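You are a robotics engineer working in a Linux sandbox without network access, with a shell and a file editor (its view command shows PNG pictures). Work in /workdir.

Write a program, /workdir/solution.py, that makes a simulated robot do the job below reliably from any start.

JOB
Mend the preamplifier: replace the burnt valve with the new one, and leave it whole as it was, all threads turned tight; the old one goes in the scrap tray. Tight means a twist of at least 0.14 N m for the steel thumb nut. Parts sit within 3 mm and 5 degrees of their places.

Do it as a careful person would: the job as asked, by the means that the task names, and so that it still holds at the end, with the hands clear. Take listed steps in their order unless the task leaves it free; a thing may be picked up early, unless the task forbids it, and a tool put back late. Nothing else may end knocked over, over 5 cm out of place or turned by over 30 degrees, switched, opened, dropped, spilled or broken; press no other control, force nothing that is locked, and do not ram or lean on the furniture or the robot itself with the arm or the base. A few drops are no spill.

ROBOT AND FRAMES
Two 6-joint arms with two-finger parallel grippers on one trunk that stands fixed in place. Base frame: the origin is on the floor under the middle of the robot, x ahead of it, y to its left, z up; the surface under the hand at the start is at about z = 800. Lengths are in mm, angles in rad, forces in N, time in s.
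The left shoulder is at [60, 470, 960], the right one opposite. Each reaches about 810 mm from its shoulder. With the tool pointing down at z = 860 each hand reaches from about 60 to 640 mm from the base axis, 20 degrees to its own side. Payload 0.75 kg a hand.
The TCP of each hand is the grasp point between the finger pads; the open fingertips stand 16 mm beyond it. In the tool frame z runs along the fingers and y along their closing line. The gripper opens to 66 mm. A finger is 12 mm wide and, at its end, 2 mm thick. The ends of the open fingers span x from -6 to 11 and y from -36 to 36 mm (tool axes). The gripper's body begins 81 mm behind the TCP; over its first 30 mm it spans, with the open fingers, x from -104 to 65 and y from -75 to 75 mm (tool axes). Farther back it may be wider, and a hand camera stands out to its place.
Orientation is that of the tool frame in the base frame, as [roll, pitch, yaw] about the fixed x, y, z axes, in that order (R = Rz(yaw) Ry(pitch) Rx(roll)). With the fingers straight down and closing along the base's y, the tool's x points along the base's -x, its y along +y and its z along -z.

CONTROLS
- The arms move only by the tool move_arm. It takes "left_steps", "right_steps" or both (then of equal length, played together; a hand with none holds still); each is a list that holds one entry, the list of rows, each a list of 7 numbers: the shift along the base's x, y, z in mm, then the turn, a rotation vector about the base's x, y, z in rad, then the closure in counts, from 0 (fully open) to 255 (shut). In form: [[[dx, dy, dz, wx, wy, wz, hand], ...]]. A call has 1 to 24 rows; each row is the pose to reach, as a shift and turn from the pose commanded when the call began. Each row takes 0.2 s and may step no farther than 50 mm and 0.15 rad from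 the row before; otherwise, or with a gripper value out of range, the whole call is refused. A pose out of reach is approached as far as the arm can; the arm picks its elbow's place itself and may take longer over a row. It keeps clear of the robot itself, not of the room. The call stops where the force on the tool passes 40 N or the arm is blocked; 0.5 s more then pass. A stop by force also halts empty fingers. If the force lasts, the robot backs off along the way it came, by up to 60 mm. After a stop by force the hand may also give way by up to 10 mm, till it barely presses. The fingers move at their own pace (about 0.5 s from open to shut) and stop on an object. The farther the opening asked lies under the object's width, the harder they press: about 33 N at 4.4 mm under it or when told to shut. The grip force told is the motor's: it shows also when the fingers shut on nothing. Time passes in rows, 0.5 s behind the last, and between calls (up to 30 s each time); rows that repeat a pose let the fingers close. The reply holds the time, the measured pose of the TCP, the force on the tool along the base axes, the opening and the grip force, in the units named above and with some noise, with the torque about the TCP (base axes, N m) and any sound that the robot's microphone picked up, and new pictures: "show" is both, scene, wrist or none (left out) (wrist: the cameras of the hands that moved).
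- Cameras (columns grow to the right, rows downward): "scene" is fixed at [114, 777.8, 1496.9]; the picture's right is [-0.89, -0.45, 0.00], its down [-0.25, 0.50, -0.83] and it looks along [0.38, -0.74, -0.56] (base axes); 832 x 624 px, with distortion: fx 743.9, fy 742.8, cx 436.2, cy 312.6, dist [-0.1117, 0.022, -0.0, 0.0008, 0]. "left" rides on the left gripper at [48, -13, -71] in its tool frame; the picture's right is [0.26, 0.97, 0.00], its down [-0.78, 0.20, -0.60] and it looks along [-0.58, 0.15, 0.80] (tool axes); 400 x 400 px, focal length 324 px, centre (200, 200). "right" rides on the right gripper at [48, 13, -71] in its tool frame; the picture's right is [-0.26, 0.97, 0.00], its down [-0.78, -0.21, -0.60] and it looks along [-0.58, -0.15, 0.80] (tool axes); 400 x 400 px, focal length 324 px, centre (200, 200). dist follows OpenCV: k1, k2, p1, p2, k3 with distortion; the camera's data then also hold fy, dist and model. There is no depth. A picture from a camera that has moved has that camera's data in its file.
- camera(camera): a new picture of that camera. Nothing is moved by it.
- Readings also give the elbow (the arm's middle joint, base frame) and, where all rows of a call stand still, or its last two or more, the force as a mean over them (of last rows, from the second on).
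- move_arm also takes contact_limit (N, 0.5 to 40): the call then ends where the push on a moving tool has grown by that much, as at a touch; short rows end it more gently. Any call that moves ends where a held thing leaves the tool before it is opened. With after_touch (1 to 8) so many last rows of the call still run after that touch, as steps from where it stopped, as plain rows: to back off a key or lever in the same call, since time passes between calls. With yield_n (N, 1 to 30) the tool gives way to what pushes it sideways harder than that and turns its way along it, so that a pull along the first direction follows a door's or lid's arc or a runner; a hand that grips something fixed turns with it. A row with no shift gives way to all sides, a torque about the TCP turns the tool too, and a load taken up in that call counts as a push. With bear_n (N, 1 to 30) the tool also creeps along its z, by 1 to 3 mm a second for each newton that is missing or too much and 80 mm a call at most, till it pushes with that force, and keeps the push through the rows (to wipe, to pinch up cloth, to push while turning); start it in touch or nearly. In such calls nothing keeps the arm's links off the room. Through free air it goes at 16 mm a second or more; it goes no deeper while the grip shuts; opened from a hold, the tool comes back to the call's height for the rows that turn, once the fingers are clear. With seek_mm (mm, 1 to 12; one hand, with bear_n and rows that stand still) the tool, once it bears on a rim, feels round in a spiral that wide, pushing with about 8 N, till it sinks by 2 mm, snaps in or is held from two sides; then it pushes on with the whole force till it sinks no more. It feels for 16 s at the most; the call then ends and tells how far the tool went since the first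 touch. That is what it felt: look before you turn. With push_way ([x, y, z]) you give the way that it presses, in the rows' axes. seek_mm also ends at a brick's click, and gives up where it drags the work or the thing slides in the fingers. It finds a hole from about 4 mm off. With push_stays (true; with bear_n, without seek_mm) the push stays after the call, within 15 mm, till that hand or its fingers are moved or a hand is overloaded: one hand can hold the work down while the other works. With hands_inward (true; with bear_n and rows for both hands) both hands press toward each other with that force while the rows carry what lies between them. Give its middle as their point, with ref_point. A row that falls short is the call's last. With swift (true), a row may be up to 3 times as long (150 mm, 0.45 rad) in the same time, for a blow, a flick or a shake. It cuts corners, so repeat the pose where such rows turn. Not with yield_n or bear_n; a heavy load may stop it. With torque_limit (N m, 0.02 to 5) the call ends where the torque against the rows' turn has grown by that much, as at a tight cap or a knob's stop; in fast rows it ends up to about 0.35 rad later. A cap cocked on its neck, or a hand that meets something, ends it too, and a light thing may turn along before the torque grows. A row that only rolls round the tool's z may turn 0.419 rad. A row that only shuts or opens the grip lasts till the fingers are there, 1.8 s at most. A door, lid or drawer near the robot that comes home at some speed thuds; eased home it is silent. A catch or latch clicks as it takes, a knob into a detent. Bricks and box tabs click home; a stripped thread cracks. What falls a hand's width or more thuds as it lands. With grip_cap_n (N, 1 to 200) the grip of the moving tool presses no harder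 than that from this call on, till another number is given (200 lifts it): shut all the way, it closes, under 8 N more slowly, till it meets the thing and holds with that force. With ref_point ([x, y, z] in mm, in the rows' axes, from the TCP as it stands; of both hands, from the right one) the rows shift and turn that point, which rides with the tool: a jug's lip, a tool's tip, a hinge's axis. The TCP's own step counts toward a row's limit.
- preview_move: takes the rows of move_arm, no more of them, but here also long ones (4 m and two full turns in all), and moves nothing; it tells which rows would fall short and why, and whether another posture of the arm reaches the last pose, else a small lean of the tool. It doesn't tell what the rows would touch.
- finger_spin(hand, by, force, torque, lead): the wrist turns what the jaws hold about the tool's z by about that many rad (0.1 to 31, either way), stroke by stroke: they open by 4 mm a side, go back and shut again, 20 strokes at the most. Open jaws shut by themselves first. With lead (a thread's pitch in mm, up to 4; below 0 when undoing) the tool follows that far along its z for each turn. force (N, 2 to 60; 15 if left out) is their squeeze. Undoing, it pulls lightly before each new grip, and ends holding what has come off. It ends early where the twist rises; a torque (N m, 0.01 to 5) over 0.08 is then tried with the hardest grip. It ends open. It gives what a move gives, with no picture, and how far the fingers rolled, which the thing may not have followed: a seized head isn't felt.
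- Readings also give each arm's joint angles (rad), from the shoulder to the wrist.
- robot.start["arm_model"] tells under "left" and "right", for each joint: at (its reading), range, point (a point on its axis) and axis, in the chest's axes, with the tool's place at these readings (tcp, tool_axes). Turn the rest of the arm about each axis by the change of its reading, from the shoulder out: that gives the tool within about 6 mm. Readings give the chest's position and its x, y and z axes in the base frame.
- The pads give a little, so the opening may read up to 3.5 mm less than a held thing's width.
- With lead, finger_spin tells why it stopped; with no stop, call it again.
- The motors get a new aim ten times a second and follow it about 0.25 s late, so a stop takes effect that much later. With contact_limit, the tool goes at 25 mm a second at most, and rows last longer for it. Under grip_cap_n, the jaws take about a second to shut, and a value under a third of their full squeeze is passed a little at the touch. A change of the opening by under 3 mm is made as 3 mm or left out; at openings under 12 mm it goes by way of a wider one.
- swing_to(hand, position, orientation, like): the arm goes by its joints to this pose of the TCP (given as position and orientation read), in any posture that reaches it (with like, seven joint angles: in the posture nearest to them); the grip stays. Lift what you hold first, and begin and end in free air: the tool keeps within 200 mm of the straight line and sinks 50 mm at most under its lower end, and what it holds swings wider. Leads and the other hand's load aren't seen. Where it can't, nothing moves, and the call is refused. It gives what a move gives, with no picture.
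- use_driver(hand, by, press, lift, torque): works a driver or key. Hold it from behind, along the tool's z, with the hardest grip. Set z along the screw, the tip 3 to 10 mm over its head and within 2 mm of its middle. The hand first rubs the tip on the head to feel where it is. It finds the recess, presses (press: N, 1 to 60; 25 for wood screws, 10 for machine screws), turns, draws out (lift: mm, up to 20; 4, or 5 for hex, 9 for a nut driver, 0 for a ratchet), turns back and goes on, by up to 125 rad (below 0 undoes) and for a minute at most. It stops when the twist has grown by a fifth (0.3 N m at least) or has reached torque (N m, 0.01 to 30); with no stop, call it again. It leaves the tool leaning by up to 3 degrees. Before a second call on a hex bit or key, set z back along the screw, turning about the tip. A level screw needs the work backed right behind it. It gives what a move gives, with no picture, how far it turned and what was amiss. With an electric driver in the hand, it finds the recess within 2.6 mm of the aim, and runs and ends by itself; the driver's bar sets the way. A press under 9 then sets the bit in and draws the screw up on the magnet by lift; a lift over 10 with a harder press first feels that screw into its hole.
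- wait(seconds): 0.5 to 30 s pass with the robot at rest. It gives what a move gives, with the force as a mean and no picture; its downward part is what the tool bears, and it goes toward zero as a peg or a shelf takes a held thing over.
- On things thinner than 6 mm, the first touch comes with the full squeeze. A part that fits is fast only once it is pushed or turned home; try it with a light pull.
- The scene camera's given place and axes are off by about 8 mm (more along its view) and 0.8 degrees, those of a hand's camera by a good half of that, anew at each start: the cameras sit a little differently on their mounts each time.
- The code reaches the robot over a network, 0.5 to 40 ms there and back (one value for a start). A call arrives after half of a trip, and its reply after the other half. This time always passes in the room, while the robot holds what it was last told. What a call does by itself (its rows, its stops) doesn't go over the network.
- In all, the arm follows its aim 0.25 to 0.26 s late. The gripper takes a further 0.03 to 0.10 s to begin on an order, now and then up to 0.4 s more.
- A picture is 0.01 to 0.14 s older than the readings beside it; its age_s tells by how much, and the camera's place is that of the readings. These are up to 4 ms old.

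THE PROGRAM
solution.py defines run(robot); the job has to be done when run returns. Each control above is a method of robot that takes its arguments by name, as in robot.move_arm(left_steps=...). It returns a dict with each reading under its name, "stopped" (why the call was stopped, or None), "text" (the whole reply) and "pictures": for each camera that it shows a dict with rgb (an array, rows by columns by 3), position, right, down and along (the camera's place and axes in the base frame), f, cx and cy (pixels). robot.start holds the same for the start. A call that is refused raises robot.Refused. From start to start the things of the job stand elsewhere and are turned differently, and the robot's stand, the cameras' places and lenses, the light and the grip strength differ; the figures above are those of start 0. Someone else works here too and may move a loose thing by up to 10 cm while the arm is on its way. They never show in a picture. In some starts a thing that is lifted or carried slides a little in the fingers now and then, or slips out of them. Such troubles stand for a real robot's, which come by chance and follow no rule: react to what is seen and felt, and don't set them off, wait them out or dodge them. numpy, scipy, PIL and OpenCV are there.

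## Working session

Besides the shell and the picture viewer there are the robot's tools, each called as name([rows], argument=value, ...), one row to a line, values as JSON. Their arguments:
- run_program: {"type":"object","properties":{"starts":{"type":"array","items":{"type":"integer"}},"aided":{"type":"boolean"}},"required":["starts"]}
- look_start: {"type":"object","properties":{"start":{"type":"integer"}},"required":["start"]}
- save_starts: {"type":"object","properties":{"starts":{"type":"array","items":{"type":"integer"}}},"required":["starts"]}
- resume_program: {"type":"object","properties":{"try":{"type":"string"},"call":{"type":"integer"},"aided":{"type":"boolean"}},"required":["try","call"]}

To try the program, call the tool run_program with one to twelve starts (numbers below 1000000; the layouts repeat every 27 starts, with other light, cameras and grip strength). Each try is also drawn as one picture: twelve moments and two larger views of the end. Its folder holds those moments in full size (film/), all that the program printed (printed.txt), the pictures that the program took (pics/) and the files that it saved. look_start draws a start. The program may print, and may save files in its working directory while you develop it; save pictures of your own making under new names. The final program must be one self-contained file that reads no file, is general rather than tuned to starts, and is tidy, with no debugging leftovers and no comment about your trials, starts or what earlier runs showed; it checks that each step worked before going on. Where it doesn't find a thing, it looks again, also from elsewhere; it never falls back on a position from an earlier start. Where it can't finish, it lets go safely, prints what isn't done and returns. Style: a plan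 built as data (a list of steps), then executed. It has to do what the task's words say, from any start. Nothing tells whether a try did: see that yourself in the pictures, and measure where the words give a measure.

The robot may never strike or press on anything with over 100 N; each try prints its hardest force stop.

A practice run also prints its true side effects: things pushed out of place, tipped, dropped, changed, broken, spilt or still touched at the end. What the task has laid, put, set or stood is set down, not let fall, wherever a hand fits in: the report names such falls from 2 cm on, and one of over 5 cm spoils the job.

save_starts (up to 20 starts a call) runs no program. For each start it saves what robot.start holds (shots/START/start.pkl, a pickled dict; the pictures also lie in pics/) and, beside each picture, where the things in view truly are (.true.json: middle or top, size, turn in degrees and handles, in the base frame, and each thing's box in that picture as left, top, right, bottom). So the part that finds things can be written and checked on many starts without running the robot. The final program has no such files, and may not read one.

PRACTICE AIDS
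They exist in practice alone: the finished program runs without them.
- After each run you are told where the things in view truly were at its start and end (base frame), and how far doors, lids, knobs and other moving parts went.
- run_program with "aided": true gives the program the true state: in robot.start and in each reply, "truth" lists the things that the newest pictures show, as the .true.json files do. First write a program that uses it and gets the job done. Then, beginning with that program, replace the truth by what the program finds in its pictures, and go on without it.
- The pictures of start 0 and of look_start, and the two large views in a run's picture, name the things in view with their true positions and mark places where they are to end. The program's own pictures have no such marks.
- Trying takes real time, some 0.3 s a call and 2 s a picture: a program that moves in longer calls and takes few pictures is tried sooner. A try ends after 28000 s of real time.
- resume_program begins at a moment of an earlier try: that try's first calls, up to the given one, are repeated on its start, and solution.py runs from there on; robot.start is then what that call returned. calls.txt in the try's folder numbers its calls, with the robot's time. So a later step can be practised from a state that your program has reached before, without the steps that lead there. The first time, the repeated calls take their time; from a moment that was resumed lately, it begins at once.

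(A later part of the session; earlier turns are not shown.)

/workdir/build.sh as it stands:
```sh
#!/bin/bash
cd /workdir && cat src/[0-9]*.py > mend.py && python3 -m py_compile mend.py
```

```bash
cd /workdir; sed -n 1,380p src/50_job.py
```

```text
# ---------------------------------------------------------------- the job

TILTS = np.array([0, 2, 4, 6, 8, 10, 13, 16, 20, 25]) * DEG
LAY_TILT = 42 * DEG
# Where parts can be put aside on the board, the best places first; both hands reach the relay spots.
RELAY_SPOTS = [(-95, -110), (-95, -145), (-98, -45), (-98, -10)]
LEFT_SPOTS = [(-62, 185), (-62, 315), (62, 185), (62, 315), (-62, 250), (-105, 220), (-105, 280), (-105, 150)]
SPOTS = {
    "thread": [*LEFT_SPOTS, *RELAY_SPOTS, (20, -220)],
    "plug": [(-95, 50), (-95, 110), *LEFT_SPOTS, *RELAY_SPOTS, (20, -220)],
    "rest": [(5, 250), (35, 250), (-30, 250), (65, 250), (-100, 250), (-105, 20)],
}
# Offsets to try on a seat; wider across the pads, where a part can slide, than along their closing line.
SEARCH = [np.sqrt(k) * np.array([0.95 * np.cos(2.4 * k), 0.5 * np.sin(2.4 * k)]) for k in range(18)]
THREAD, LEAD = 4.8, 0.8 / (2 * np.pi)   # a nut's travel, and its rise per rad
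TIGHT = 0.28    # N m as read; the reading may be 0.1 too high


def holding(kind, tilt=0.0):
    """A part's pose in the tool frame when it stands upright and the hand is tilted."""
    return PINCH @ DOWNWARD @ pose(rotation=turned((0, tilt, 0))) @ upright(z=-kind.pinch)


def holds(kind, tilt):
    """The best grip with the hand tilted so, and then some that need less room or reach."""
    best = holding(kind, tilt)
    if kind.round:
        others = [holding(replace(kind, pinch=part * kind.height), tilt) for part in (0.65, 0.33)]
    else:
        others = [about(PINCH[:3, 3], (roll * DEG, 0, 0)) @ best for roll in (-20, 20)]
    return [best, pose((0, 0, 3)) @ best, *others]


def spins(kind, place):
    """The same place, with a round part spun in each way that leaves its y axis about level."""
    if not kind.round:
        return [place]
    if np.sin(lean_of(place)) < 0.1:
        return [place @ upright(yaw=yaw) for yaw in YAWS]
    level = upright(*place[:3, 3], heading(place[:, 2])) @ pose(rotation=turned((0, lean_of(place), 0)))
    return [level @ upright(yaw=(half + roll) * DEG) for half in (0, 180) for roll in (0, -11, 11, -22, 22)]


def attitudes(part):
    """The ways in which a part can lie on a level surface; the guard keeps its left end."""
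    if not part.kind.round:
        return [part.resting(0, 0, 0, heading(part.place[:, 0]) + turn) for turn in np.arange(-90, 90, 3) * DEG]
    return [part.resting(0, 0, 0, yaw * DEG, lean * DEG)
            for lean in part.kind.leans for yaw in range(0, 360 if lean % 180 else 1, 10)]


class Job:
    def __init__(self, robot):
        self.left, self.right = self.arms = [Arm(robot, "left"), Arm(robot, "right")]
        self.things = things_of_the_job()
        self.busy = list(self.arms)     # arms that are not at rest
        self.tries = 0                  # of the present step; later ones vary their choices

    # Keeping clear.

    def obstacles(self, besides=None):
        return [thing for thing in self.things.values()
                if thing is not besides and thing.state in ("mounted", "placed", "loose")]

    def gaps(self, points, besides=None):
        """How near each point is to each solid."""
        return np.hstack([thing.shape.gaps(moved(inv(thing.place), points)) for thing in self.obstacles(besides)])

    def best_pose(self, arm, thing, places, hold):
        """Of these places for the thing, the one with most room for the hand, and how cramped that is."""
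        hand, choices = hand_points(thing.kind.opening), [(None, np.inf)]
        for place in places:
            tool = place @ inv(hold)
            if lean_of(tool) > 120 * DEG and arm.reaches(raised(tool, thing.kind.draw / 2)):
                gaps = self.gaps(moved(tool, hand), thing).min(0)
                if gaps.min() > 1:
                    body = self.gaps(moved(tool, hand[hand[:, 2] < -50]), thing).min()
                    cramped = (np.maximum(14 - np.r_[gaps, body], 0) ** 2).sum()
                    twisted = (arm.joints_for(tool) ** 2) @ (0, 0, 0, 20, 0, 8) + 500 * tool[2, 1] ** 2
                    choices.append((place, cramped + twisted + 20 * self.tries * RANDOM.random()))
        return min(choices, key=lambda choice: choice[1])

    def best_turn(self, arm, thing, place, hold):
        """The place, turned as suits the hand; None if no turn does. Threads need the wrist mid-range."""
        if thing.kind.fixing == "thread" and thing.is_near_seat(place):
            return self.best_pose(arm, thing, [upright(*place[:3, 3], arm.bearing(place[:3, 3]))], hold)[0]
        return self.best_pose(arm, thing, spins(thing.kind, place), hold)[0]

    def choose_grip(self, thing, places, arms=None):
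        """An arm and a hold that serve at all these places, the hand as upright as can be."""
        for tilt, arm in product(TILTS, arms or self.arms):
            hold = holding(thing.kind, tilt)
            if all(self.best_turn(arm, thing, place, hold) is not None for place in places):
                return arm, hold
        return None, None

    def parking(self, arm, thing, hold, spots=None):
        """A free place on the board for a part held so, as upright as the hand can set it, and its cost."""
        kind, choices = thing.kind, [(None, np.inf)]
        yaws, leans = (YAWS, (0, 8, -8, 90, -90, 180)) if kind.round else ([heading(thing.seat[:, 0])], [0])
        for lean, (rank, spot) in product(leans, enumerate(spots or SPOTS[kind.fixing])):
            attitude, penalty = thing.resting(0, 0, 0, 0, lean * DEG), 40 * rank + 0.5 * lean ** 2
            if penalty + 100 < min(cost for _, cost in choices) and lean_of(attitude @ inv(hold)) > 120 * DEG:
                places = [upright(*spot, BOARD, yaw) @ attitude for yaw in yaws]
                footprint = np.c_[thing.points(places[0])[:, :2], np.full(len(thing.points()), BOARD)]
                if self.gaps(footprint, self.things["bench"]).min() > 20:
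                    place, cramped = self.best_pose(arm, thing, places, hold)
                    choices.append((place, cramped + penalty))
        return min(choices, key=lambda choice: choice[1])

    def travel(self, arm, goal, opening=None):
        """Go to the goal with the other arm at rest; a part is carried over the amplifier as little as can be."""
        for other in self.busy:
            if other is not arm:
                self.rest(other)
        self.busy = [arm]
        if arm.held:
            x, side = arm.held.kind.porch
            near, far = sorted((tool @ arm.hold for tool in (arm.tool(), goal)), key=arm.held.off_seat)
            porch = pose((x, np.clip(far[1, 3], -side, side), near[2, 3]), near[:3, :3])
            if arm.held.off_seat(near) < 20 < arm.held.off_seat(far):
                self.cross(arm, porch @ inv(arm.hold))
        self.cross(arm, goal, opening)

    def cross(self, arm, goal, opening=None):
        """Up, across and down to the goal, no higher than it takes to clear everything."""
        start, points = arm.tool(), hand_points(66)
        if norm(between(goal, start)[:2]) < 8 and norm(between(goal, start)[3:]) < 0.2:
            return arm.go(goal, opening)
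        if arm.held:
            points = np.vstack([points, arm.held.points(arm.hold)])
        for height in np.arange(min(start[2, 3], goal[2, 3], 1130), 1140, 12):
            over = [raised(tool, max(height - tool[2, 3], 0)) for tool in (start, goal)]
            path = arm.line(*over)
            if all(self.gaps(moved(arm.tool(joints), points)).min() > 20 for joints in path):
                break
        if height > start[2, 3] + 3:
            up = arm.line(start, over[0])
            path = up + up[-1:] + path
        if height > goal[2, 3] + 3:
            path = path + path[-1:] + arm.line(over[1], goal)
        return arm.follow(path, opening)

    def rest(self, arm):
        self.cross(arm, arm.base @ upright(300, 440 * arm.sign, 1130) @ DOWNWARD)

    # Finding things.

    def assembly(self):
        shape = Shape()
        for thing in self.things.values():
            if thing.state in ("mounted", "placed"):
                shape.include(thing.shape, thing.place)
        return shape

    def viewpoint(self, arm, target, distance, yaw):
        """A pose, clear of everything, that shows the target in a part of the picture that the hand leaves free."""
        while True:
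            in_view = moved(arm.mount, distance * np.array((-0.34, -0.35, 1) if arm.held else (0, -0.3, 1)))
            tool = arm.within_reach(upright(*target, yaw) @ DOWNWARD @ pose(-in_view), np.array(target, float))
            if distance > 330 or self.gaps(moved(tool, hand_points(66))).min() > 20:
                return tool
            distance += 10

    def needed(self):
        """The share of the amplifier's edges that a view must show; a stray guard may hide many."""
        return SURE - max(0.03 * self.tries, 0.16 * (self.things["guard"].state in ("lost", "fallen")))

    def look(self, arm, wide=False, strict=True):
        """Take a picture and correct the arm by what it shows of the amplifier."""
        view = arm.picture()
        shape = self.assembly()
        in_view = Outline(view, shape, arm.camera()).count
        if (wide or in_view > 40) and not arm.sight(view, shape, self.needed(), wide):
            if strict and (wide or in_view > 200):
                arm.loosen(4, 1.5 * DEG)
                if not arm.sight(view, shape, self.needed(), wide=True):
                    raise Mishap("the amplifier is not where it was")
        return view

    def find_amplifier(self, arm):
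        """Search from high up, at one station after another, until the amplifier is recognised."""
        for station in (None, (280, 200), (280, 0), (380, 300), (380, 100), (200, 350)):
            if station:
                arm.go(arm.base @ upright(*station, 1130) @ DOWNWARD)
            view = arm.picture()
            for place in blue_patches(view, inv(arm.base) @ arm.camera()):
                before, arm.base = arm.base, inv(place)
                if arm.sight(view, self.assembly(), self.needed(), wide=True):
                    return
                arm.base = before
        raise Mishap("the amplifier is nowhere to be seen")

    def survey(self, arm):
        """See anew where the amplifier is; if it has moved, the loose things have stayed behind."""
        self.travel(arm, self.viewpoint(arm, (10, 40 * min(arm.sign, 0), 880), 260, arm.bearing(np.zeros(3)) / 3))
        before = arm.base
        arm.loosen(3, DEG)
        try:
            self.look(arm, wide=True)
        except Mishap:
            arm.loosen(15, 3 * DEG)
            self.find_amplifier(arm)
        shift = arm.base @ inv(before)
        for thing in self.things.values():
            if thing.state in ("loose", "lost", "fallen"):
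                thing.place = upright(*moved(shift, (0, 0, BOARD))[:2], 0, heading(shift[:, 0])) @ thing.place
        for other in self.arms:
            if other is not arm:
                other.base = shift @ other.base
                other.loosen(1.5, 0.5 * DEG)

    def find_tray(self, arm):
        tray = self.things.get("tray")
        targets = [tuple(tray.place[:2, 3])] if tray else []
        targets += [(0, -230), (-60, -300), (80, -220), (0, -380), (-80, -150)]
        for _ in range(8):
            target = (*targets.pop(0), BOARD + 20)
            self.travel(arm, self.viewpoint(arm, target, 300, arm.bearing(target) / 2))
            place, whole = red_tray(self.look(arm), arm.camera())
            if whole:
                self.things["tray"] = Thing("tray", tray_shape(), place)
                return self.things["tray"]
            if place is not None and norm(place[:2, 3] - target[:2]) > 20:
                targets.insert(0, tuple(place[:2, 3]))
            if not targets:
                break
        raise Mishap("the scrap tray is nowhere to be seen")

    def spot(self, arm, view, thing):
        """Correct a part's place by the view; a part that is not seen about there is lost."""
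        tilt = (3 if thing.state == "fallen" else 0.1) * DEG
        fit = fit_part(view, thing, arm.camera(), thing.place, 24, tilt=tilt)
        if fit.support < 0.35:
            thing.state = "lost"
            raise Mishap(f"the {thing.name} is not where it was")
        thing.place = fit.frame

    def level(self, points):
        """The height of the uppermost surface at each point."""
        return np.max([thing.place[2, 3] + thing.shape.tops(moved(inv(thing.place), points))
                       for thing in self.obstacles()], 0)

    def ground(self, part):
        """Points of the surfaces round a part's last place on which it could have come to rest."""
        xs, ys = np.arange(-160, 133, 2.5), np.arange(-300, 300, 2.5) + part.place[1, 3]
        points = np.array(list(product(xs, ys, [0])))
        points[:, 2] = self.level(points)
        points = points[(points[:, 2] >= TABLE - 5) & (moved(inv(self.left.base), points)[:, 0] > 230)]
        if part.kind.fixing == "plug":      # what lies in the tray is scrap
            points = points[(np.abs(moved(inv(self.things["tray"].place), points)[:, :2]) > (55, 42)).any(1)]
        return points[self.gaps(points + (0, 0, 14), self.things["holder"]).min(1) > 5]

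    def in_sight(self, view, camera, points):
        """Which points the view shows, with nothing known in front of them."""
        shown = view.shows(view.project(camera, points), 12)
        for thing in self.obstacles():
            local = inv(thing.place)
            shown[shown] = ~thing.shape.hides(moved(local, points[shown]), moved(local, camera[:3, 3]), -3.5)
        return shown

    def look_at(self, target, distance, turn):
        """A view of the target, by the arm that is nearer to it, the hand turned so far from its bearing."""
        arm = min(self.arms, key=lambda arm: norm(moved(arm.base, arm.shoulder) - target) - 40 * (arm in self.busy))
        self.travel(arm, self.viewpoint(arm, target, distance, arm.bearing(target) + turn), 66)
        return self.look(arm, strict=False), arm.camera()

    def explain(self, shots, part, guess):
        """A part's pose near the guess: square on the surface under it, unless the views speak against that."""
        free = fit_jointly(shots, part, guess)
        fits, middle = [replace(free, least=free.least - 0.1)], part.middle(free.frame)
        square = part.settled(free.frame, self.level(middle[None])[0])
        if norm(part.middle(square) - middle) < 12:
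            fits.append(fit_jointly(shots, part, square, 0.1, 0.1 * DEG))
        return max(fits, key=lambda fit: fit.least)

    def confirm(self, part, place):
        """Look closely from three sides; True if the part is there, either way up."""
        fits, shots = [Fit(place), Fit(part.flipped(place))][:1 + part.kind.round], []
        for turn in np.array([0, -100, 100, -50, 50, 150]) * DEG:
            middle = part.middle(fits[0].frame)
            view, camera = self.look_at(middle, 150 if part.kind.round else 250, turn)
            if not part.kind.round or part.is_near_seat(place) or self.in_sight(view, camera, middle[None] + (0, 0, 6)):
                shots.append((view, camera))
                fits = sorted((self.explain(shots, part, fit.frame) for fit in fits), key=lambda fit: -fit.least)
                if fits[0].least < 0.27 or len(shots) == 3:
                    break
        if len(shots) > 1 and fits[0].least > (0.38 if part.kind.round else 0.48):
            part.place = fits[0].frame
            part.state = "placed" if part.is_near_seat(part.place) else "fallen"
        return part.state != "lost"

    def find_tumbled(self, guard):
        """Look from three sides for the guard, which may hang on a stud or lean on something."""
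        around = guard.place[:2, 3] + RANDOM.normal(size=2) * 10 * self.tries
        shots = [self.look_at(np.array([*around, 880]), 290, turn * DEG) for turn in (0, 70, -70)]
        fits = [fit_jointly(shots, guard, place) for place in tumbled_places(shots, guard, around)[:4]]
        fit = max(fits, key=lambda fit: fit.least)
        return fit.least > 0.4 and self.confirm(guard, fit.frame)

    def search(self, part):
        """Look for a lost part where it is most likely to be, then further afield and from other sides."""
        last, ground = part.middle(part.place), self.ground(part)
        if not part.kind.round and self.find_tumbled(part):
            return
        if part.kind.round and part.off_seat(part.place) < 50 and self.confirm(part, raised(part.seat, 4)):
            return
        chance, ruled_out = np.exp(-norm(ground[:, :2] - last[:2], axis=1) / 60), []
        targets = RANDOM.choice(ground[:, :2], 300)
        around = np.array([norm(ground[:, :2] - target, axis=1) < 65 for target in targets])
        for turn in np.tile((0, 90, -90), 5) * DEG:
            best = np.argmax(around @ chance)
            view, camera = self.look_at(np.array([*targets[best], 850]), 220 if part.kind.round else 310, turn)
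            shown = self.in_sight(view, camera, ground + (0, 0, 14))
            chance *= np.where(shown, 0.1, 1) * np.where(around[best], 0.6, 1)
            places = likely_places(view, part, camera, attitudes(part), ground[shown])
            fits = [fit_part(view, part, camera, place, 4, tilt=4 * DEG) for place in places]
            for fit in sorted(fits, key=lambda fit: -fit.least * fit.count ** 0.25)[:6]:
                middle = part.middle(fit.frame)
                if fit.least > 0.36 and all(norm(middle - other) > 8 for other in ruled_out):
                    if self.confirm(part, fit.frame):
                        return
                    ruled_out.append(middle)
        raise Mishap(f"the {part.name} is nowhere to be seen")

    # Handling.

    def take(self, arm, thing, hold):
        """Come round the thing with open fingers, looking twice on the way."""
        kind = thing.kind
        planned = thing.place = self.best_turn(arm, thing, thing.place, hold)

        def grip_pose(back=0):
            return thing.place @ inv(hold) @ pose((0, 0, -back))

        clear = 23 - thing.points(hold)[:, 2].min()
        for back, opening in ((clear + 35, 66), (clear, kind.opening)):
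            self.travel(arm, grip_pose(back), opening)
            view = self.look(arm)
            if thing.state != "mounted":
                self.spot(arm, view, thing)
        if norm(between(thing.place, planned)[:3]) > 15:
            raise Mishap(f"the {thing.name} has been moved")
        arm.trim(grip_pose(clear), tolerance=1.2, tries=2)
        arm.go(grip_pose(3))
        arm.trim(grip_pose(), tolerance=0.5 if kind.fixing == "plug" else 0.7,
                 yaw_tolerance=(3 if kind.round else 0.5) * DEG)
        arm.relax()

    def shut(self, arm, thing):
        """Grip the thing, and note how it lies in the hand."""
        arm.grip(0)
        if not arm.grips(thing):
            raise Mishap(f"the fingers missed the {thing.name}")
        hold = inv(arm.tool()) @ thing.place
        x, _, z = moved(hold, (0, 0, thing.kind.pinch))     # the pads centre it and set it square
        swing = turned((0, -np.arctan2(hold[0, 2], -hold[2, 2]), 0))
        arm.hold = pose((x, 0, z), swing) @ DOWNWARD @ upright(z=-thing.kind.pinch)

    def lift(self, arm, thing):
        arm.held, thing.state = thing, "held"
        now = arm.tool() @ arm.hold
        arm.go(raised(arm.tool(), max(thing.place[2, 3] + thing.kind.draw + 10 - now[2, 3], 10)))
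        if not arm.grips(thing):
            raise Mishap(f"the {thing.name} did not come along")

    def release(self, arm, thing, place, state):
        """Open the fingers without a jerk and rise clear of the thing."""
        arm.relax()
        arm.grip(thing.kind.opening)
        arm.held, thing.place, thing.state = None, place, state
        arm.go(raised(arm.tool(), thing.points(place)[:, 2].max() + 20 - (arm.tool() @ PINCH)[2, 3]))

    def set_down(self, arm, thing, spots=None):
        """Put the held part aside on the board, and see that it stays there."""
        place, _ = self.parking(arm, thing, arm.hold, spots)
        if place is None:
            raise Mishap(f"there is no room for the {thing.name}")
        self.travel(arm, raised(place, 16) @ inv(arm.hold))
        self.look(arm)
```

```bash
cd /workdir; sed -n 380,760p src/50_job.py
```

```text
        self.look(arm)
        arm.go(raised(place, 5) @ inv(arm.hold))
        arm.trim(raised(place, 4) @ inv(arm.hold), arm.hold, tolerance=1, tries=2)
        arm.go(raised(place, -3) @ inv(arm.hold))
        place = thing.settled(arm.tool() @ arm.hold, BOARD)
        self.release(arm, thing, place, "fallen" if lean_of(place) > 1 else "loose")
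        self.spot(arm, self.look(arm), thing)

    def rescue_grip(self, thing):
        """The arm and the hold that take a part however it lies, and can set it down most nearly upright."""
        lean, choices = lean_of(thing.place) * thing.kind.round, []
        for arm, way, tilt in product(self.arms, (1, -1), (0, 15, -15, 30, -30, 37, -37, 44, -44, 49, -49)):
            for rank, hold in enumerate(holds(thing.kind, way * lean + tilt * DEG)):
                cost = self.best_pose(arm, thing, spins(thing.kind, thing.place), hold)[1] + 0.02 * tilt ** 2 + 100 * rank
                if cost < min((choice[0] for choice in choices), default=np.inf):
                    choices.append((cost + self.parking(arm, thing, hold)[1], arm, hold))
        cost, arm, hold = min(choices, key=lambda choice: choice[0], default=(np.inf, None, None))
        if cost == np.inf:
            raise Mishap(f"no hand can get at the {thing.name}")
        return arm, hold

    def stand_up(self, thing):
        """Move a fallen part to the open board, and see anew how it lies there."""
        arm, hold = self.rescue_grip(thing)
        self.remove(arm, thing, hold)
        self.set_down(arm, thing)
        thing.state = "lost"
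        self.confirm(thing, thing.place)

    @staticmethod
    def swing_of(hold):
        """Half a stroke on a nut; a hand that has to lean makes shorter ones."""
        return np.pi / 2 if (inv(PINCH) @ hold)[2, 2] < -np.cos(5 * DEG) else np.pi / 3

    def regrip(self, arm, nut, hold, angle, with_look):
        """Open, turn the wrist to that angle and centre the pads on the nut."""
        stopped = arm.roll(angle - arm.sign * arm.joints[5], NUT.opening, arm.slack_aim() + arm.pulling(2))
        if stopped:
            raise Mishap(stopped)
        if with_look:
            arm.loosen(0.7, 0.2 * DEG)
            self.look(arm, strict=False)
        square = upright(*nut.place[:3, 3], arm.bearing(nut.place[:3, 3])) @ inv(hold)
        goal = square @ PINCH @ upright(yaw=-angle) @ inv(PINCH)
        for tolerance in (1.2, 1.6, 1.8):
            arm.trim(goal, tolerance=tolerance, yaw_tolerance=1, tries=4)
            if norm(between(goal @ PINCH, arm.tool() @ PINCH)[:3]) < 3.4:
                return
        raise Mishap(f"the fingers do not get round the {nut.name}")

    def work_nut(self, arm, nut, angle, **options):
        """Grip the nut and turn it; returns whether it resists being screwed on."""
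        before = arm.joints[5]
        stopped = arm.roll(angle, 0, arm.slack_aim() + arm.pulling(-3), **options)  # else the pads climb
        if stopped and "torque" not in stopped:
            raise Mishap(stopped)
        if not arm.grips(nut):
            raise Mishap(f"the fingers lost the {nut.name}")
        rise = nut.place[2, 3] - nut.seat[2, 3] + arm.sign * (arm.joints[5] - before) * LEAD
        nut.place = raised(nut.seat, np.clip(rise, 0, THREAD))
        return bool(stopped) or arm.twist() > 0.2

    def unscrew(self, arm, nut, hold):
        """Stroke by stroke, until a light pull lifts the nut off its stud."""
        swing = self.swing_of(hold)
        for stroke in range(int(12 * np.pi / swing)):
            if nut.place[2, 3] > nut.seat[2, 3] + THREAD - 0.1 or nut.state == "placed" and not stroke:
                self.shut(arm, nut)
                if self.comes_up(arm):
                    return
            self.regrip(arm, nut, hold, -swing, stroke % 4 == 2)
            self.work_nut(arm, nut, 2 * swing, torque_limit=0.3)
        raise Mishap(f"the {nut.name} does not come off")

    def comes_up(self, arm):
        """Whether what is gripped follows a light pull."""
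        slack, height = arm.slack_aim(), arm.tool()[2, 3]
        for force in range(8, 20, 2):
            arm.pull(slack, force)
            if arm.lifting() > 9.5:
                break
            if arm.tool()[2, 3] > height + 7:
                return True
        arm.pull(slack, 0)
        return False

    def unplug(self, arm, thing):
        """Pull straight up, harder and harder, until the part comes out of its socket."""
        slack, height = arm.slack_aim(), arm.tool()[2, 3]
        for force in range(8, 44, 2):
            arm.pull(slack, force)
            if arm.heard("pop") or arm.tool()[2, 3] > height + 8 and arm.lifting() < 9:
                return
        arm.pull(slack, 0)
        raise Mishap(f"the {thing.name} does not come out")

    def remove(self, arm, thing, hold):
        """Take a part off the amplifier, or a loose one off the board."""
        fixing = thing.kind.fixing if thing.state in ("mounted", "placed") else None
        self.take(arm, thing, hold)
        if fixing == "thread":
            self.unscrew(arm, thing, hold)
        else:
            self.shut(arm, thing)
        if fixing == "plug":
            self.unplug(arm, thing)
        for other in self.arms if fixing else ():
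            other.loosen(1, 0.4 * DEG)
        self.lift(arm, thing)

    def hover(self, arm, thing):
        """Bring the held part just over the mouth of its seat; returns the seat, turned to suit the hand."""
        kind, seat = thing.kind, self.best_turn(arm, thing, thing.seat, arm.hold)
        if seat is None:
            raise Mishap(f"the {thing.name} sits badly in the hand")
        for rise in (30, 14):
            self.travel(arm, raised(seat, kind.draw + rise) @ inv(arm.hold))
            self.look(arm)
        if kind.draw > kind.mouth + 10:
            arm.trim(raised(seat, kind.draw + 8) @ inv(arm.hold), arm.hold)
        arm.go(raised(seat, kind.mouth + 7) @ inv(arm.hold))
        return seat

    def touch(self, arm, thing, mouth):
        """Set the held part down there with a light push; returns how far above it it rests."""
        arm.trim(mouth @ inv(arm.hold), arm.hold, 0.55, 4, (3 if thing.kind.round else 0.3) * DEG, 6)
        arm.land(self.height_over(arm, mouth) + 2)
        for _ in range(3):
            height = self.height_over(arm, mouth)
            arm.pull(arm.slack_aim(), -9)
            if self.height_over(arm, mouth) > height - 1.5:
                break
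        return self.height_over(arm, mouth)

    def enter(self, arm, thing):
        """Touch down on the seat, further and further from its middle, until the part sinks in."""
        kind, mouth = thing.kind, raised(self.hover(arm, thing), thing.kind.mouth)
        if kind.rim:    # the camera tells distance poorly, so feel how high the rim is
            error = self.touch(arm, thing, mouth @ pose((0, kind.rim, 0)))
            if abs(error) > 8:
                raise Mishap(f"the {thing.name} does not meet its seat")
            arm.hold = inv(arm.tool()) @ raised(arm.tool() @ arm.hold, -error)
            arm.go(raised(mouth @ pose((0, kind.rim, 0)), 6) @ inv(arm.hold))
        for x, y in SEARCH:
            if self.touch(arm, thing, mouth @ pose((x, y, 0))) < -kind.sink:
                return
            arm.go(raised(mouth @ pose((x, y, 0)), 6) @ inv(arm.hold))
        raise Mishap(f"the {thing.name} does not go onto its seat")

    @staticmethod
    def height_over(arm, place):
        return (arm.tool() @ arm.hold)[2, 3] - place[2, 3]

    def push_home(self, arm, forces, travel):
        """Push straight down, harder and harder; True once a snap is heard."""
        slack, height = arm.slack_aim(), arm.tool()[2, 3]
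        for force in forces:
            if arm.heard("snap") or arm.tool()[2, 3] < height - travel:
                break
            arm.pull(slack, -force)
        return arm.heard("snap")

    def press_on_top(self, thing):
        """Press a part home with the fingertips; they bear more that way than the pads' friction does."""
        arm, hold = self.choose_grip(thing, [thing.place])
        place = self.best_turn(arm, thing, thing.place, hold)
        touch = raised(place, thing.kind.crown - thing.kind.pinch + 7) @ inv(hold)
        self.travel(arm, raised(touch, 25), 0.63 * thing.kind.width)
        self.look(arm)
        arm.go(raised(touch, 8))
        arm.trim(touch, above=4)
        arm.land(arm.tool()[2, 3] - touch[2, 3] + 2)
        snapped = self.push_home(arm, range(10, 40, 3), 10)
        arm.relax()
        arm.go(raised(touch, 30))
        return snapped

    def settle(self, arm, thing, height):
        """Let a part down on its studs, to that height over its seat."""
        for _ in range(3):
            if self.height_over(arm, thing.seat) > height + 1:
                arm.pull(arm.slack_aim(), -9)
        if self.height_over(arm, thing.seat) > height + 2.5:
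            raise Mishap(f"the {thing.name} catches on the way down")

    def screw_down(self, arm, nut, hold):
        """Run the nut down stroke by stroke, slowly near its seat, and tighten it where it resists."""
        swing = self.swing_of(hold)
        for stroke in range(int(12 * np.pi / swing)):
            self.regrip(arm, nut, hold, swing, stroke % 4 == 2)
            if nut.place[2, 3] > nut.seat[2, 3] + 1:
                resists = self.work_nut(arm, nut, -2 * swing, torque_limit=0.14)
            else:   # short turns first, as the torque limit misses a resistance that is there from the start
                turns = [0.12] * 4 + [swing - 0.24] * 2
                resists = any(self.work_nut(arm, nut, -turn, pace=0.08, torque_limit=0.14) for turn in turns)
            if resists and self.tighten(arm, nut, hold):
                return
        raise Mishap(f"the {nut.name} does not run down its thread")

    def tighten(self, arm, nut, hold):
        """Take a fresh grip and turn by small steps; True once the nut resists enough, twice in a row."""
        self.regrip(arm, nut, hold, 0, True)
        arm.move([arm.slack_aim() + arm.pulling(-3)], 0)
        twists = [0]
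        while abs(arm.joints[5]) < 0.7 and arm.grips(nut) and len(twists) < 60:
            arm.roll(-COMPLIANCE[5] * np.clip(TIGHT + 0.06 - twists[-1], 0.02, 0.3), 0)
            twists.append(arm.twist())
            if min(twists[-2:]) > TIGHT:
                return True
        return False

    # The steps of the plan. Each starts from the state that things are in, so it can be repeated.

    def find_work(self, amplifier):
        for arm in self.arms:
            arm.fit_mount()
        self.right.go(self.right.base @ upright(300, -440, 1130) @ DOWNWARD)
        self.busy = [self.left]
        self.find_amplifier(self.left)
        for distance, yaw in ((270, 10), (210, -70), (200, 60)):
            self.travel(self.left, self.viewpoint(self.left, (10, 0, 880), distance, yaw * DEG))
            self.look(self.left, wide=True)
        self.right.base = self.left.base
        self.things["stand"] = Thing("stand", stand_shape(), self.left.base)
        for distance, yaw in ((300, 20), (240, 80)):
            self.travel(self.right, self.viewpoint(self.right, (0, -50, 880), distance, yaw * DEG))
            self.look(self.right, wide=True)
        self.find_tray(self.right)

    def fetch(self, thing, goals, arms=None):
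        """Have the part in a hand that can also take it to the goals; returns that arm."""
        for _ in range(8):
            arm = next((arm for arm in self.arms if arm.held is thing), None)
            if arm:
                if (arm in (arms or self.arms) and lean_of(arm.hold) > 145 * DEG
                        and all(self.best_turn(arm, thing, goal, arm.hold) is not None for goal in goals)):
                    return arm
                self.set_down(arm, thing, RELAY_SPOTS if arms else None)
            elif thing.state == "lost":
                self.search(thing)
            elif thing.kind.round and lean_of(thing.place) > 10 * DEG:
                self.stand_up(thing)
            else:
                helpers = [self.left] if arms and thing.state == "mounted" else []
                arm, hold = self.choose_grip(thing, [thing.place, *goals], arms and arms + helpers)
                if arm is None:
                    arm, hold = self.choose_grip(thing, [thing.place])
                if arm is None:
                    self.stand_up(thing)
                else:
                    self.remove(arm, thing, hold)
        raise Mishap(f"the {thing.name} cannot be got into a fit hand")

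    def take_off(self, part):
        if part.state != "loose":
            self.set_down(self.fetch(part, []), part)

    def tray_is_filled(self):
        self.find_tray(self.right)
        return share_covered(self.look(self.right), self.right.camera(), self.things["tray"]) > 0.07

    def scrap(self, valve):
        if valve.state not in ("lost", "scrapped") or not self.tray_is_filled():
            valve.state = "lost" if valve.state == "scrapped" else valve.state
            arm = self.fetch(valve, [], [self.right])
            x, y = self.find_tray(arm).place[:2, 3]
            places = [valve.resting(x, y, BOARD + 9, yaw, lean) for yaw in YAWS for lean in (-LAY_TILT, LAY_TILT)]
            place, _ = self.best_pose(arm, valve, places, arm.hold)
            if place is None:
                raise Mishap("the hand has no room over the tray")
            self.travel(arm, raised(place, 35) @ inv(arm.hold))
            arm.go(place @ inv(arm.hold))
            self.release(arm, valve, place, "scrapped")
            if not self.tray_is_filled():
                raise Mishap(f"the {valve.name} is not in the tray")
        valve.state = "scrapped"

    def put_on(self, part):
        if part.state != "mounted":
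            {"plug": self.plug_in, "rest": self.lay_on, "thread": self.screw_on}[part.kind.fixing](part)
        for arm in self.arms:
            arm.loosen(1, 0.4 * DEG)

    def plug_in(self, part):
        arm = self.fetch(part, [part.seat])
        self.enter(arm, part)
        snapped = self.push_home(arm, range(10, 24, 2), self.height_over(arm, part.seat) + 2)
        self.release(arm, part, part.seat, "mounted" if snapped else "placed")
        if not snapped and not self.press_on_top(part):
            raise Mishap(f"the {part.name} does not snap in")
        part.state = "mounted"

    def lay_on(self, part):
        arm = self.fetch(part, [part.seat])
        self.enter(arm, part)
        self.settle(arm, part, 0)
        self.release(arm, part, part.seat, "mounted")

    def screw_on(self, nut):
        if nut.state == "placed" and self.tries != 3:     # if that keeps failing, take it off and start afresh
            arm, hold = self.choose_grip(nut, [nut.place])
            self.take(arm, nut, hold)
            nut.place = nut.seat
        else:
            arm = self.fetch(nut, [nut.seat])
            self.enter(arm, nut)
            self.settle(arm, nut, THREAD)
            if self.height_over(arm, nut.seat) < THREAD - 2.7:
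                arm.hold = nut.flipped(arm.hold)
                raise Mishap(f"the thread does not catch, so the {nut.name} is upside down")
            hold, arm.held, nut.place, nut.state = arm.hold, None, raised(nut.seat, THREAD), "placed"
            self.work_nut(arm, nut, -self.swing_of(hold))
        self.screw_down(arm, nut, hold)
        self.release(arm, nut, nut.seat, "placed")
        if rise_seen(self.look(arm), nut, arm.camera()) > 3:
            raise Mishap(f"the {nut.name} binds before it is down")
        nut.state = "mounted"

    def inspect(self, amplifier):
        """See that the amplifier looks whole and the old valve is still in the tray; get the hands clear."""
        self.survey(self.left)
        self.scrap(self.things["burnt valve"])
        for arm in self.busy:
            self.rest(arm)

    # When something goes wrong.

    def back_off(self, arm):
        """Let go of anything that is not being carried, and rise clear of the work."""
        arm.relax()
        if arm.held and not arm.grips(arm.held):
            arm.held.place, arm.held.state, arm.held = arm.tool() @ arm.hold, "lost", None
        if not arm.held:
            arm.grip(min(max(arm.opening, arm.width + 12), 66))
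        arm.go(raised(arm.tool(), np.clip(1030 - arm.tool()[2, 3], 0, 80)))

    def attempt(self, action, name):
        """Carry out one step of the plan, beginning it anew after a mishap."""
        for self.tries in range(ATTEMPTS):
            try:
                if self.tries and "tray" in self.things:
                    self.back_off(self.busy[0])
                    self.survey(self.busy[0])
                getattr(self, action)(self.things[name])
                return True
            except Mishap as mishap:
                print(f"{action} {name}: {mishap}")
        return False

    def give_up(self):
        """Set down whatever is carried and get the hands clear."""
        for arm in self.busy:
            try:
                self.back_off(arm)
                if arm.held:
                    self.set_down(arm, arm.held)
                self.rest(arm)
            except Mishap as mishap:
                print(f"Could not tidy up: {mishap}")


def execute(job, steps):
    """Work through the steps; returns those that are left undone."""
    steps, detours = list(steps), dict(DETOURS)
    while steps:
        if job.attempt(*steps[0]):
            steps.pop(0)
        elif steps[0] in detours and job.things[steps[0][1]].state in ("lost", "fallen"):
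            steps = detours.pop(steps[0]) + steps
        else:
            job.give_up()
            break
    return steps


def run(robot):
    undone = execute(Job(robot), PLAN)
    if undone:
        print("Not done:", ", ".join(f"{action} {name}" for action, name in undone))
    else:
        print("The preamplifier is mended.")
```

```bash
cd /workdir; ./build.sh; cp solution.py fuzz_guard_stub.py; cp mend.py solution.py; cp -r src src_063; cat rep.py; cat fin.py; cat devrun.py; cat fuzz2.py; cat res.sh
```

```text
import sys,glob,pickle,re,numpy as np
from mend import *
for d in sorted(sum([glob.glob(f'runs/{r}*') for r in sys.argv[1:]],[])):
    L=open(d+'/trace.txt').read().split('\n'); out=[]; step=-1; S={}
    for l in L:
        w=l.split()
        if len(w)<3: continue
        if w[2]=='STEP': step=int(w[3]); S[step]=dict(n=int(w[0]),touch=0,mis=0,pull=0,low=1)
        elif step>=0:
            s=S[step]; s['end']=int(w[0])
            if w[2]=='touch': s['touch']+=1
            if w[2]=='MISHAP': s['mis']+=1
            if w[2]=='pull': s['pull']=max(s['pull'],abs(float(w[3])))
            if w[2]=='sight' and int(w[5])>200: s['low']=min(s['low'],float(w[4]))
    B={}
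    for k in list(range(1,12))+[99]:
        try: B[k]=inv(pickle.load(open(f'{d}/state_{k}.pkl','rb'))[2].left.base)
        except Exception: pass
    ks=sorted(B)
    print(d[5:]); print('  calls',[S[k].get('end',0)-S[k]['n'] for k in S]); print('  touch',[S[k]['touch'] for k in S if k>=5],'pull',[S[k]['pull'] for k in S if 3<=k<=7],'low',min(S[k]['low'] for k in S),'rise',[l.split()[3] for l in L if ' rise ' in l],'cov',[l.split()[3] for l in L if ' covered ' in l])
    print('  drift',[tuple((B[b][:2,3]-B[a][:2,3]).round().astype(int).tolist()) for a,b in zip(ks,ks[1:])])
    for l in L:
        if 'MISHAP' in l: print('   ',l[:130])
import sys
from PIL import Image
im=Image.open(f'runs/{sys.argv[1]}/film.png'); w,h=im.size; im=im.crop((0,h*3//5,w,h)); im.thumbnail((1000,1000)); im.save('v/a.png')
"""Dev harness: traces the job, saves overlays and per-step states."""
import sys,pickle,os,time,traceback
import numpy as np,cv2
import mend as M
np.set_printoptions(precision=1,suppress=True,linewidth=220)
def six(d): return np.round(d*[1,1,1,57.3,57.3,57.3],1)
class Proxy:
    def __init__(s,robot,n=0): s._r=robot; s.n=n; s.start=robot.start; s.Refused=robot.Refused; s.last=robot.start; s.truth={}; s.pics=0; s.drop=None
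    def __getattr__(s,k):
        f=getattr(s._r,k)
        def g(**kw):
            dropped=False
            if s.drop and k=='move_arm':
                key=next(n for n in kw if n.endswith('_steps')); rows=[list(r) for r in kw[key][0]]; kw[key]=[rows]
                if s.drop[0]<len(rows):
                    del rows[s.drop[0]+2:]
                    for row in rows[s.drop[0]:]: row[6]=float(s.drop[1])
                    rows+=[rows[-1]]*min(2,24-len(rows)); dropped=True; s.drop=None
                else: s.drop[0]-=len(rows)
            s.n+=1; r=f(**kw)
            if dropped: r['stopped']='DEV DROP'; JOB.busy[0].opening=66*(1-rows[-1][6]/255)
            s.last={**s.last,**{k:v for k,v in r.items() if k!='pictures' or v}}
            if 'truth' in r and r.get('pictures'): s.truth=r['truth']
            for l in r['text'].split('\n'):
                if l.startswith(('heard','stopped')): log('   !',l[:170])
            return r
        return g
LOG=open('trace.txt','w'); P=None; JOB=None; LAST=[]
def log(*a):
    print(f"{P.n if P else 0:4d} {P.last['time_s'] if P else 0:5.0f}",*a,file=LOG,flush=True)
def overlay(view,shape,cam,tag):
    im=cv2.resize((255*(np.clip(np.exp(view.tone)-25,0,255)[...,::-1]/255.)**.65).astype(np.uint8),None,fx=2,fy=2,interpolation=cv2.INTER_CUBIC)
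    o=M.Outline(view,shape,cam)
    if o.count:
        off,w=o.offsets(2)
        for p,d,ww in zip(o.pixels,off,w): cv2.circle(im,tuple(np.round(p*32-8).astype(int)),16,(0,255,0) if ww>0 and abs(d)<1 else (0,0,255),-1,cv2.LINE_AA,4)
    os.makedirs('ov',exist_ok=True); cv2.imwrite(f'ov/{P.n:04d}_{tag}.jpg',im,[1,85])
def tr(name):
    """True pose of the named thing relative to the chassis' socket (aided runs)."""
    T=P.truth if isinstance(P.truth,list) else P.truth.get('things',[])
    key={'left nut':'steel thumb nut','right nut':'steel thumb nut','guard':'valve guard','can':'screening can','tray':'scrap tray'}.get(name,name)
    return [(t['centre'],t['yaw'],t['tilt']) for t in T if t['name']==key and 'centre' in t]
def held_error(arm):
    """True middle of the held thing less its estimate, in the amplifier's frame; and its true tilt."""
    T=tr(arm.held.name); C=tr('tall valve')
    if not T: return None
    if len(C)==2: ORIGIN[:]=[M.upright(*np.mean([c[0][:2] for c in C],0),0,np.radians(C[0][1]+90))]
    if not ORIGIN: return None
    k=arm.held.kind; est=M.moved(arm.tool()@arm.hold,(0,0,{14:7,17:8,60:30,53:26.5}[k.height]))
    t=min(T,key=lambda t:M.norm(M.moved(M.inv(ORIGIN[0]),t[0])-est)); return M.moved(M.inv(ORIGIN[0]),t[0])-est,t[2]
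ORIGIN=[]; DROPS=[]
def true_mid(part):
    C=tr('tall valve')
    if len(C)==2: ORIGIN[:]=[M.upright(*np.mean([c[0][:2] for c in C],0),0,np.radians(C[0][1]+90))]
    return [(M.moved(M.inv(ORIGIN[0]),t[0]).round().tolist(),t[2]) for t in tr(part.name)] if ORIGIN else None
def keep(view,part,cam,ext,**more):
    arm=JOB.busy[0]
    pickle.dump(dict(n=P.n,cam=cam,name=part.name,pic=P.last['pictures'][arm.side],hidden=np.packbits(view.hidden),true=true_mid(part),**more),open(f'ov/{P.n:04d}.{ext}','wb'))
def wrap(cls,name,after):
    f=getattr(cls,name)
    def g(*a,**k):
        pre=after(None,a,k,True); r=f(*a,**k); after(r,a,k,False,pre); return r
    setattr(cls,name,g)
def hooks():
    def sight(r,a,k,first,pre=None):
        if first: return a[0].tool()
        r=LAST[0]; log('  sight',a[0].side,round(r.support,2),r.count,six(M.between(a[0].tool(),pre)),'at',a[0].tool()[:3,3]); overlay(a[1],a[2],r.frame,'amp')
        pickle.dump(dict(n=P.n,side=a[0].side,cam=a[0].camera(),fit=r,hidden=np.packbits(a[1].hidden),pic=P.last['pictures'][a[0].side],mounted=[t.name for t in JOB.things.values() if t.state=='mounted']),open(f'ov/{P.n:04d}.amp','wb'))
    wrap(M.Arm,'sight',sight)
    def camera(r,a,k,first,pre=None):
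        if not first: LAST[:]=[r]
    wrap(M,'fit_camera',camera)
    def slide(r,a,k,first,pre=None):
        if first: return
        arm=JOB.busy[0]; foot=M.upright(z=-arm.held.kind.pinch)
        log('  slide',f'{r.support:.2f} {six(M.between(M.inv(a[3])@r.frame@foot,foot))}','err',held_error(arm)); overlay(a[0],a[1],M.inv(r.frame)@a[2],'slide')
        pickle.dump(dict(n=P.n,mount=a[2],guess=a[3],name=arm.held.name,width=float(arm.width),pic=P.last['pictures'][arm.side],hidden=np.packbits(a[0].hidden),truth=P.truth,tool=arm.tool()),open(f'ov/{P.n:04d}.slide','wb'))
    wrap(M,'fit_slide',slide)
    def thing(r,a,k,first,pre=None):
        if first: return
        if a[4]!=24: return
        d=M.between(r.frame,a[3]); log('  thing',round(r.support,2),r.count,six(d),'mid',a[1].middle(r.frame),'lean',round(M.lean_of(r.frame)*57.3),true_mid(a[1]) if a[1].state in ('lost','fallen') else '')
        overlay(a[0],a[1].shape,M.inv(r.frame)@a[2],'thing'+('B' if os.path.exists(f'ov/{P.n:04d}_thing.jpg') else ''))
        keep(a[0],a[1],a[2],'pkl' if not os.path.exists(f'ov/{P.n:04d}.pkl') else 'pklB',guess=a[3],frame=r.frame)
    wrap(M,'fit_part',thing)
    def joint(r,a,k,first,pre=None):
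        if first: return
        log('  joint','sq' if len(a)>3 else '  ',len(a[0]),round(r.least,2),'mid',a[1].middle(r.frame),'z',np.round(r.frame[:3,2],2).tolist(),true_mid(a[1]))
        if not os.path.exists(f'ov/{P.n:04d}.joint'): keep(a[0][-1][0],a[1],a[0][-1][1],'joint',guess=a[2],frame=r.frame,k=len(a[0]),things=JOB.things)
    wrap(M,'fit_jointly',joint)
    def likely(r,a,k,first,pre=None):
        if first: return time.time()
        log('  likely',round(time.time()-pre,1),[(a[1].middle(p).round().tolist(),round(M.lean_of(p)*57.3)) for p in r[:1]],true_mid(a[1])); keep(a[0],a[1],a[2],'search',things=JOB.things)
    wrap(M,'likely_places',likely)
    def rise(r,a,k,first,pre=None):
        if not first: log('  rise',r)
    wrap(M,'rise_seen',rise)
    def covered(r,a,k,first,pre=None):
        if not first: log('  covered',round(r,3))
    wrap(M,'share_covered',covered)
    follow0=M.Arm.follow
    def dropping(arm,path,opening=None):
        if arm.held and len(path)>8 and DROPS and DROPS[0][0]==arm.held.name and JOB.step>=DROPS[0][1] and M.norm(M.between(arm.tool(path[-1]),arm.tool())[:2])>60:
            P.drop=[max(1,int(DROPS.pop(0)[2]*len(path))),255*max(0,1-(arm.width+12)/66)]
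        return follow0(arm,path,opening)
    M.Arm.follow=dropping
    def trim(r,a,k,first,pre=None):
        pt=a[2] if len(a)>2 else M.PINCH; e=six(M.between(a[0].tool()@pt,a[1]@pt))
        if first: return e,P.n
        if P.n>pre[1] and k.get('yaw_tolerance')!=1: log('  trim',pre[0],'->',e,P.n-pre[1],r)
    wrap(M.Arm,'trim',trim)
    def follow(r,a,k,first,pre=None):
        if first: return a[0].aim.copy(),a[0].joints.copy()
        arm=a[0]; pickle.dump(dict(n=P.n,side=arm.side,path=np.array(a[1]),aim0=pre[0],q0=pre[1],aim=arm.aim,q=arm.joints,load=arm.load(),held=arm.held and arm.held.name),open('follow.pkl','ab'))
    wrap(M.Arm,'follow',follow)
    def send(r,a,k,first,pre=None):
        if first: return a[0].aim.copy(),a[0].joints.copy()
        arm=a[0]; pickle.dump(dict(n=P.n,side=arm.side,aims=np.array(a[1]),aim0=pre[0],q0=pre[1],aim=arm.aim,q=arm.joints,load=arm.load(),stop=r,width=float(arm.width),t=P.last['time_s']),open('send.pkl','ab'))
    wrap(M.Arm,'send',send)
    def pull(r,a,k,first,pre=None):
        if not first: log('  pull',a[2],(a[0].tool()@M.PINCH)[:3,3],a[0].force,a[0].width,'lifting',round(a[0].lifting(),1))
    wrap(M.Arm,'pull',pull)
    def roll(r,a,k,first,pre=None):
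        if not first and a[2]==0: log('  roll',round(a[1],3),'STOP' if r else '',k.get('pace',''),(a[0].tool()@M.PINCH)[:3,3],a[0].force,'twist',round(a[0].twist(),2),a[0].width,'q6',round(a[0].joints[5],3))
    wrap(M.Arm,'roll',roll)
    def land(r,a,k,first,pre=None):
        if not first: log('  land',round(a[1],1),six(M.between(a[0].tool()@a[0].hold,a[0].held.seat))[:3] if a[0].held else '',a[0].force)
    wrap(M.Arm,'land',land)
    def touch(r,a,k,first,pre=None):
        if not first: log('  touch',round(r,1),six(M.between(M.inv(a[3])@a[1].tool()@a[1].hold,np.eye(4))),'seat',(a[1].tool()@a[1].hold)[:2,3]-a[2].seat[:2,3])
    wrap(M.Job,'touch',touch)
    def mount(r,a,k,first,pre=None):
        if first: return a[0].mount
        log('  mount',six(M.between(a[0].mount,pre)))
    wrap(M.Arm,'fit_mount',mount)
    for n in 'take shut lift release set_down unscrew unplug hover enter settle screw_down tighten'.split():
        def step(r,a,k,first,pre=None,n=n):
            arm,t=a[1],a[2]
            if not first: log(' ',n,t.name,arm.side,'pinch',(arm.tool()@M.PINCH)[:3,3],'yaw',round(M.heading(-arm.tool()[:,0])*57.3),'tilt',round(np.degrees(np.arccos(-(arm.tool()@M.PINCH)[2,2]))),arm.force,arm.width,tr(t.name) if n in('set_down','take') else '')
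        wrap(M.Job,n,step)
    def tray(r,a,k,first,pre=None):
        if not first: log('  tray',r[1],None if r[0] is None else (r[0][:3,3],round(M.heading(r[0][:,0])*57.3)),tr('tray'))
    wrap(M,'red_tray',tray)
    init=M.Mishap.__init__
    def mishap(s,*a): init(s,*a); log('MISHAP',*a)
    M.Mishap.__init__=mishap
def save(job,index):
    for a in job.arms: a.robot=None
    keep=[a.reply for a in job.arms]
    for a in job.arms: a.reply={'text':'','stopped':None}
    pickle.dump((P.n,index,job),open(f'state_{index}.pkl','wb'))
    for a,k in zip(job.arms,keep): a.robot=P; a.reply=k
def run(robot,resume=None,until=99,script=None,attempts=3,drops=()):
    global P,JOB
    hooks(); index=0; DROPS[:]=drops
    if resume:
        n,index,job=pickle.load(open(f'/workdir/runs/{resume[0]}/state_{resume[1]}.pkl','rb')); P=Proxy(robot,n)
        for a in job.arms:
            a.robot=P; d=np.abs(np.delete(robot.start[a.side+'_joint angles'],2)-a.joints).max()
            if d>0.01: print('RESUME MISMATCH',a.side,round(d,3))
            if not hasattr(a,'extra_sag'): a.extra_sag,a.aim_doubt,a.friction=np.zeros(6),M.spread([1]*3,[.003]*3,[0.003]*6),np.full((2,6),.85)
        for t in job.things.values():
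            if t.kind: t.kind=M.things_of_the_job()[t.name].kind; t.shape=t.kind.shape
        job.things['amplifier'].shape=M.chassis_shape(); job.tries=0; job.things.setdefault('stand',M.Thing('stand',M.stand_shape(),job.left.base)); job.things['bench'].shape=M.bench_shape()
    else: P=Proxy(robot); job=M.Job(P)
    JOB=job; M.ATTEMPTS=attempts; t0=time.time()
    try:
        if script: script(job); index=until=-1
        for i in range(index,min(until,len(M.PLAN))):
            job.step=i; save(job,i); log('STEP',i,*M.PLAN[i])
            if not job.attempt(*M.PLAN[i]):
                print('NOT DONE',M.PLAN[i]); job.give_up(); break
        else: save(job,99); print('DONE')
    except Exception: print(traceback.format_exc()[-200:]); log(traceback.format_exc())
    print('calls',P.n,'time',P.last['time_s'],'real',round(time.time()-t0))
import numpy as np, mend as M, devrun as D
def setup(job,first):
    job.step=0
    for i,step in enumerate(first):
        D.save(job,i); D.log('STEP',i,*step)
        if M.execute(job,[step]): print('SETUP FAILED',step); return False
    return True
def make(first,names,after=(),rows_from=((2,30),(0,20)),salt=0):
    def script(job):
        seed=int(abs(D.P.start['left_position'][0]*1000+D.P.start['right_position'][1]*77))+salt
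        rng=np.random.default_rng(seed)
        if not setup(job,first): return
        for k,name in enumerate(names):
            D.save(job,100+k)
            part=job.things[name]; D.log('STEP',100+k,'trial',name); n0=D.P.n; out=rng.random()<.5; rows=None; job.tries=0
            try:
                arm=job.fetch(part,[part.seat]); seat=job.best_turn(arm,part,part.seat,arm.hold); hover=M.raised(seat,part.kind.draw+10)@M.inv(arm.hold)
                drop=[int(rng.integers(*rows_from[out])),255*max(0,1-(arm.width+12)/66)]; rows=drop[0]
                if not out: D.P.drop=drop
                job.travel(arm,hover)
                if out: D.P.drop=drop
                job.set_down(arm,part)
            except M.Mishap: pass
            if D.P.drop or part.state=='loose':
                D.P.drop=None; D.log('RESULT',name,'no drop'); M.execute(job,[('take_off',name)]); continue
            job.back_off(job.busy[0]); job.survey(job.busy[0]); at=part.middle(part.place).round(); true=D.true_mid(part); n0=D.P.n
            D.save(job,200+k); D.log('STEP',200+k,'lost',name)
            ok=not M.execute(job,[('take_off',name)]); msg=f"{name} {'out' if out else 'in'} {rows} lost at {at} true {true} {'OK' if ok else 'FAILED'} {D.P.n-n0} -> {D.true_mid(part)}"; D.log('RESULT',msg)
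            if not ok: return print(msg)
            if M.execute(job,list(after)): return print('AFTER FAILED')
    return script
def cycle(first,steps):
    def script(job):
        if not setup(job,first): return
        for k,step in enumerate(steps):
            D.save(job,100+k); D.log('STEP',100+k,*step)
            if M.execute(job,[step]): return print('FAILED',step)
    return script
#!/bin/bash
# usage: res.sh run step [until] ; prints the call to resume at
cd /workdir; ./build.sh
cat > solution.py <<F
import sys; sys.path.insert(0,'/workdir')
def run(robot):
    import devrun
    devrun.run(robot,resume=('$1',$2),until=${3:-99},attempts=${4:-3})
F
grep "STEP $2 " runs/$1/trace.txt
```

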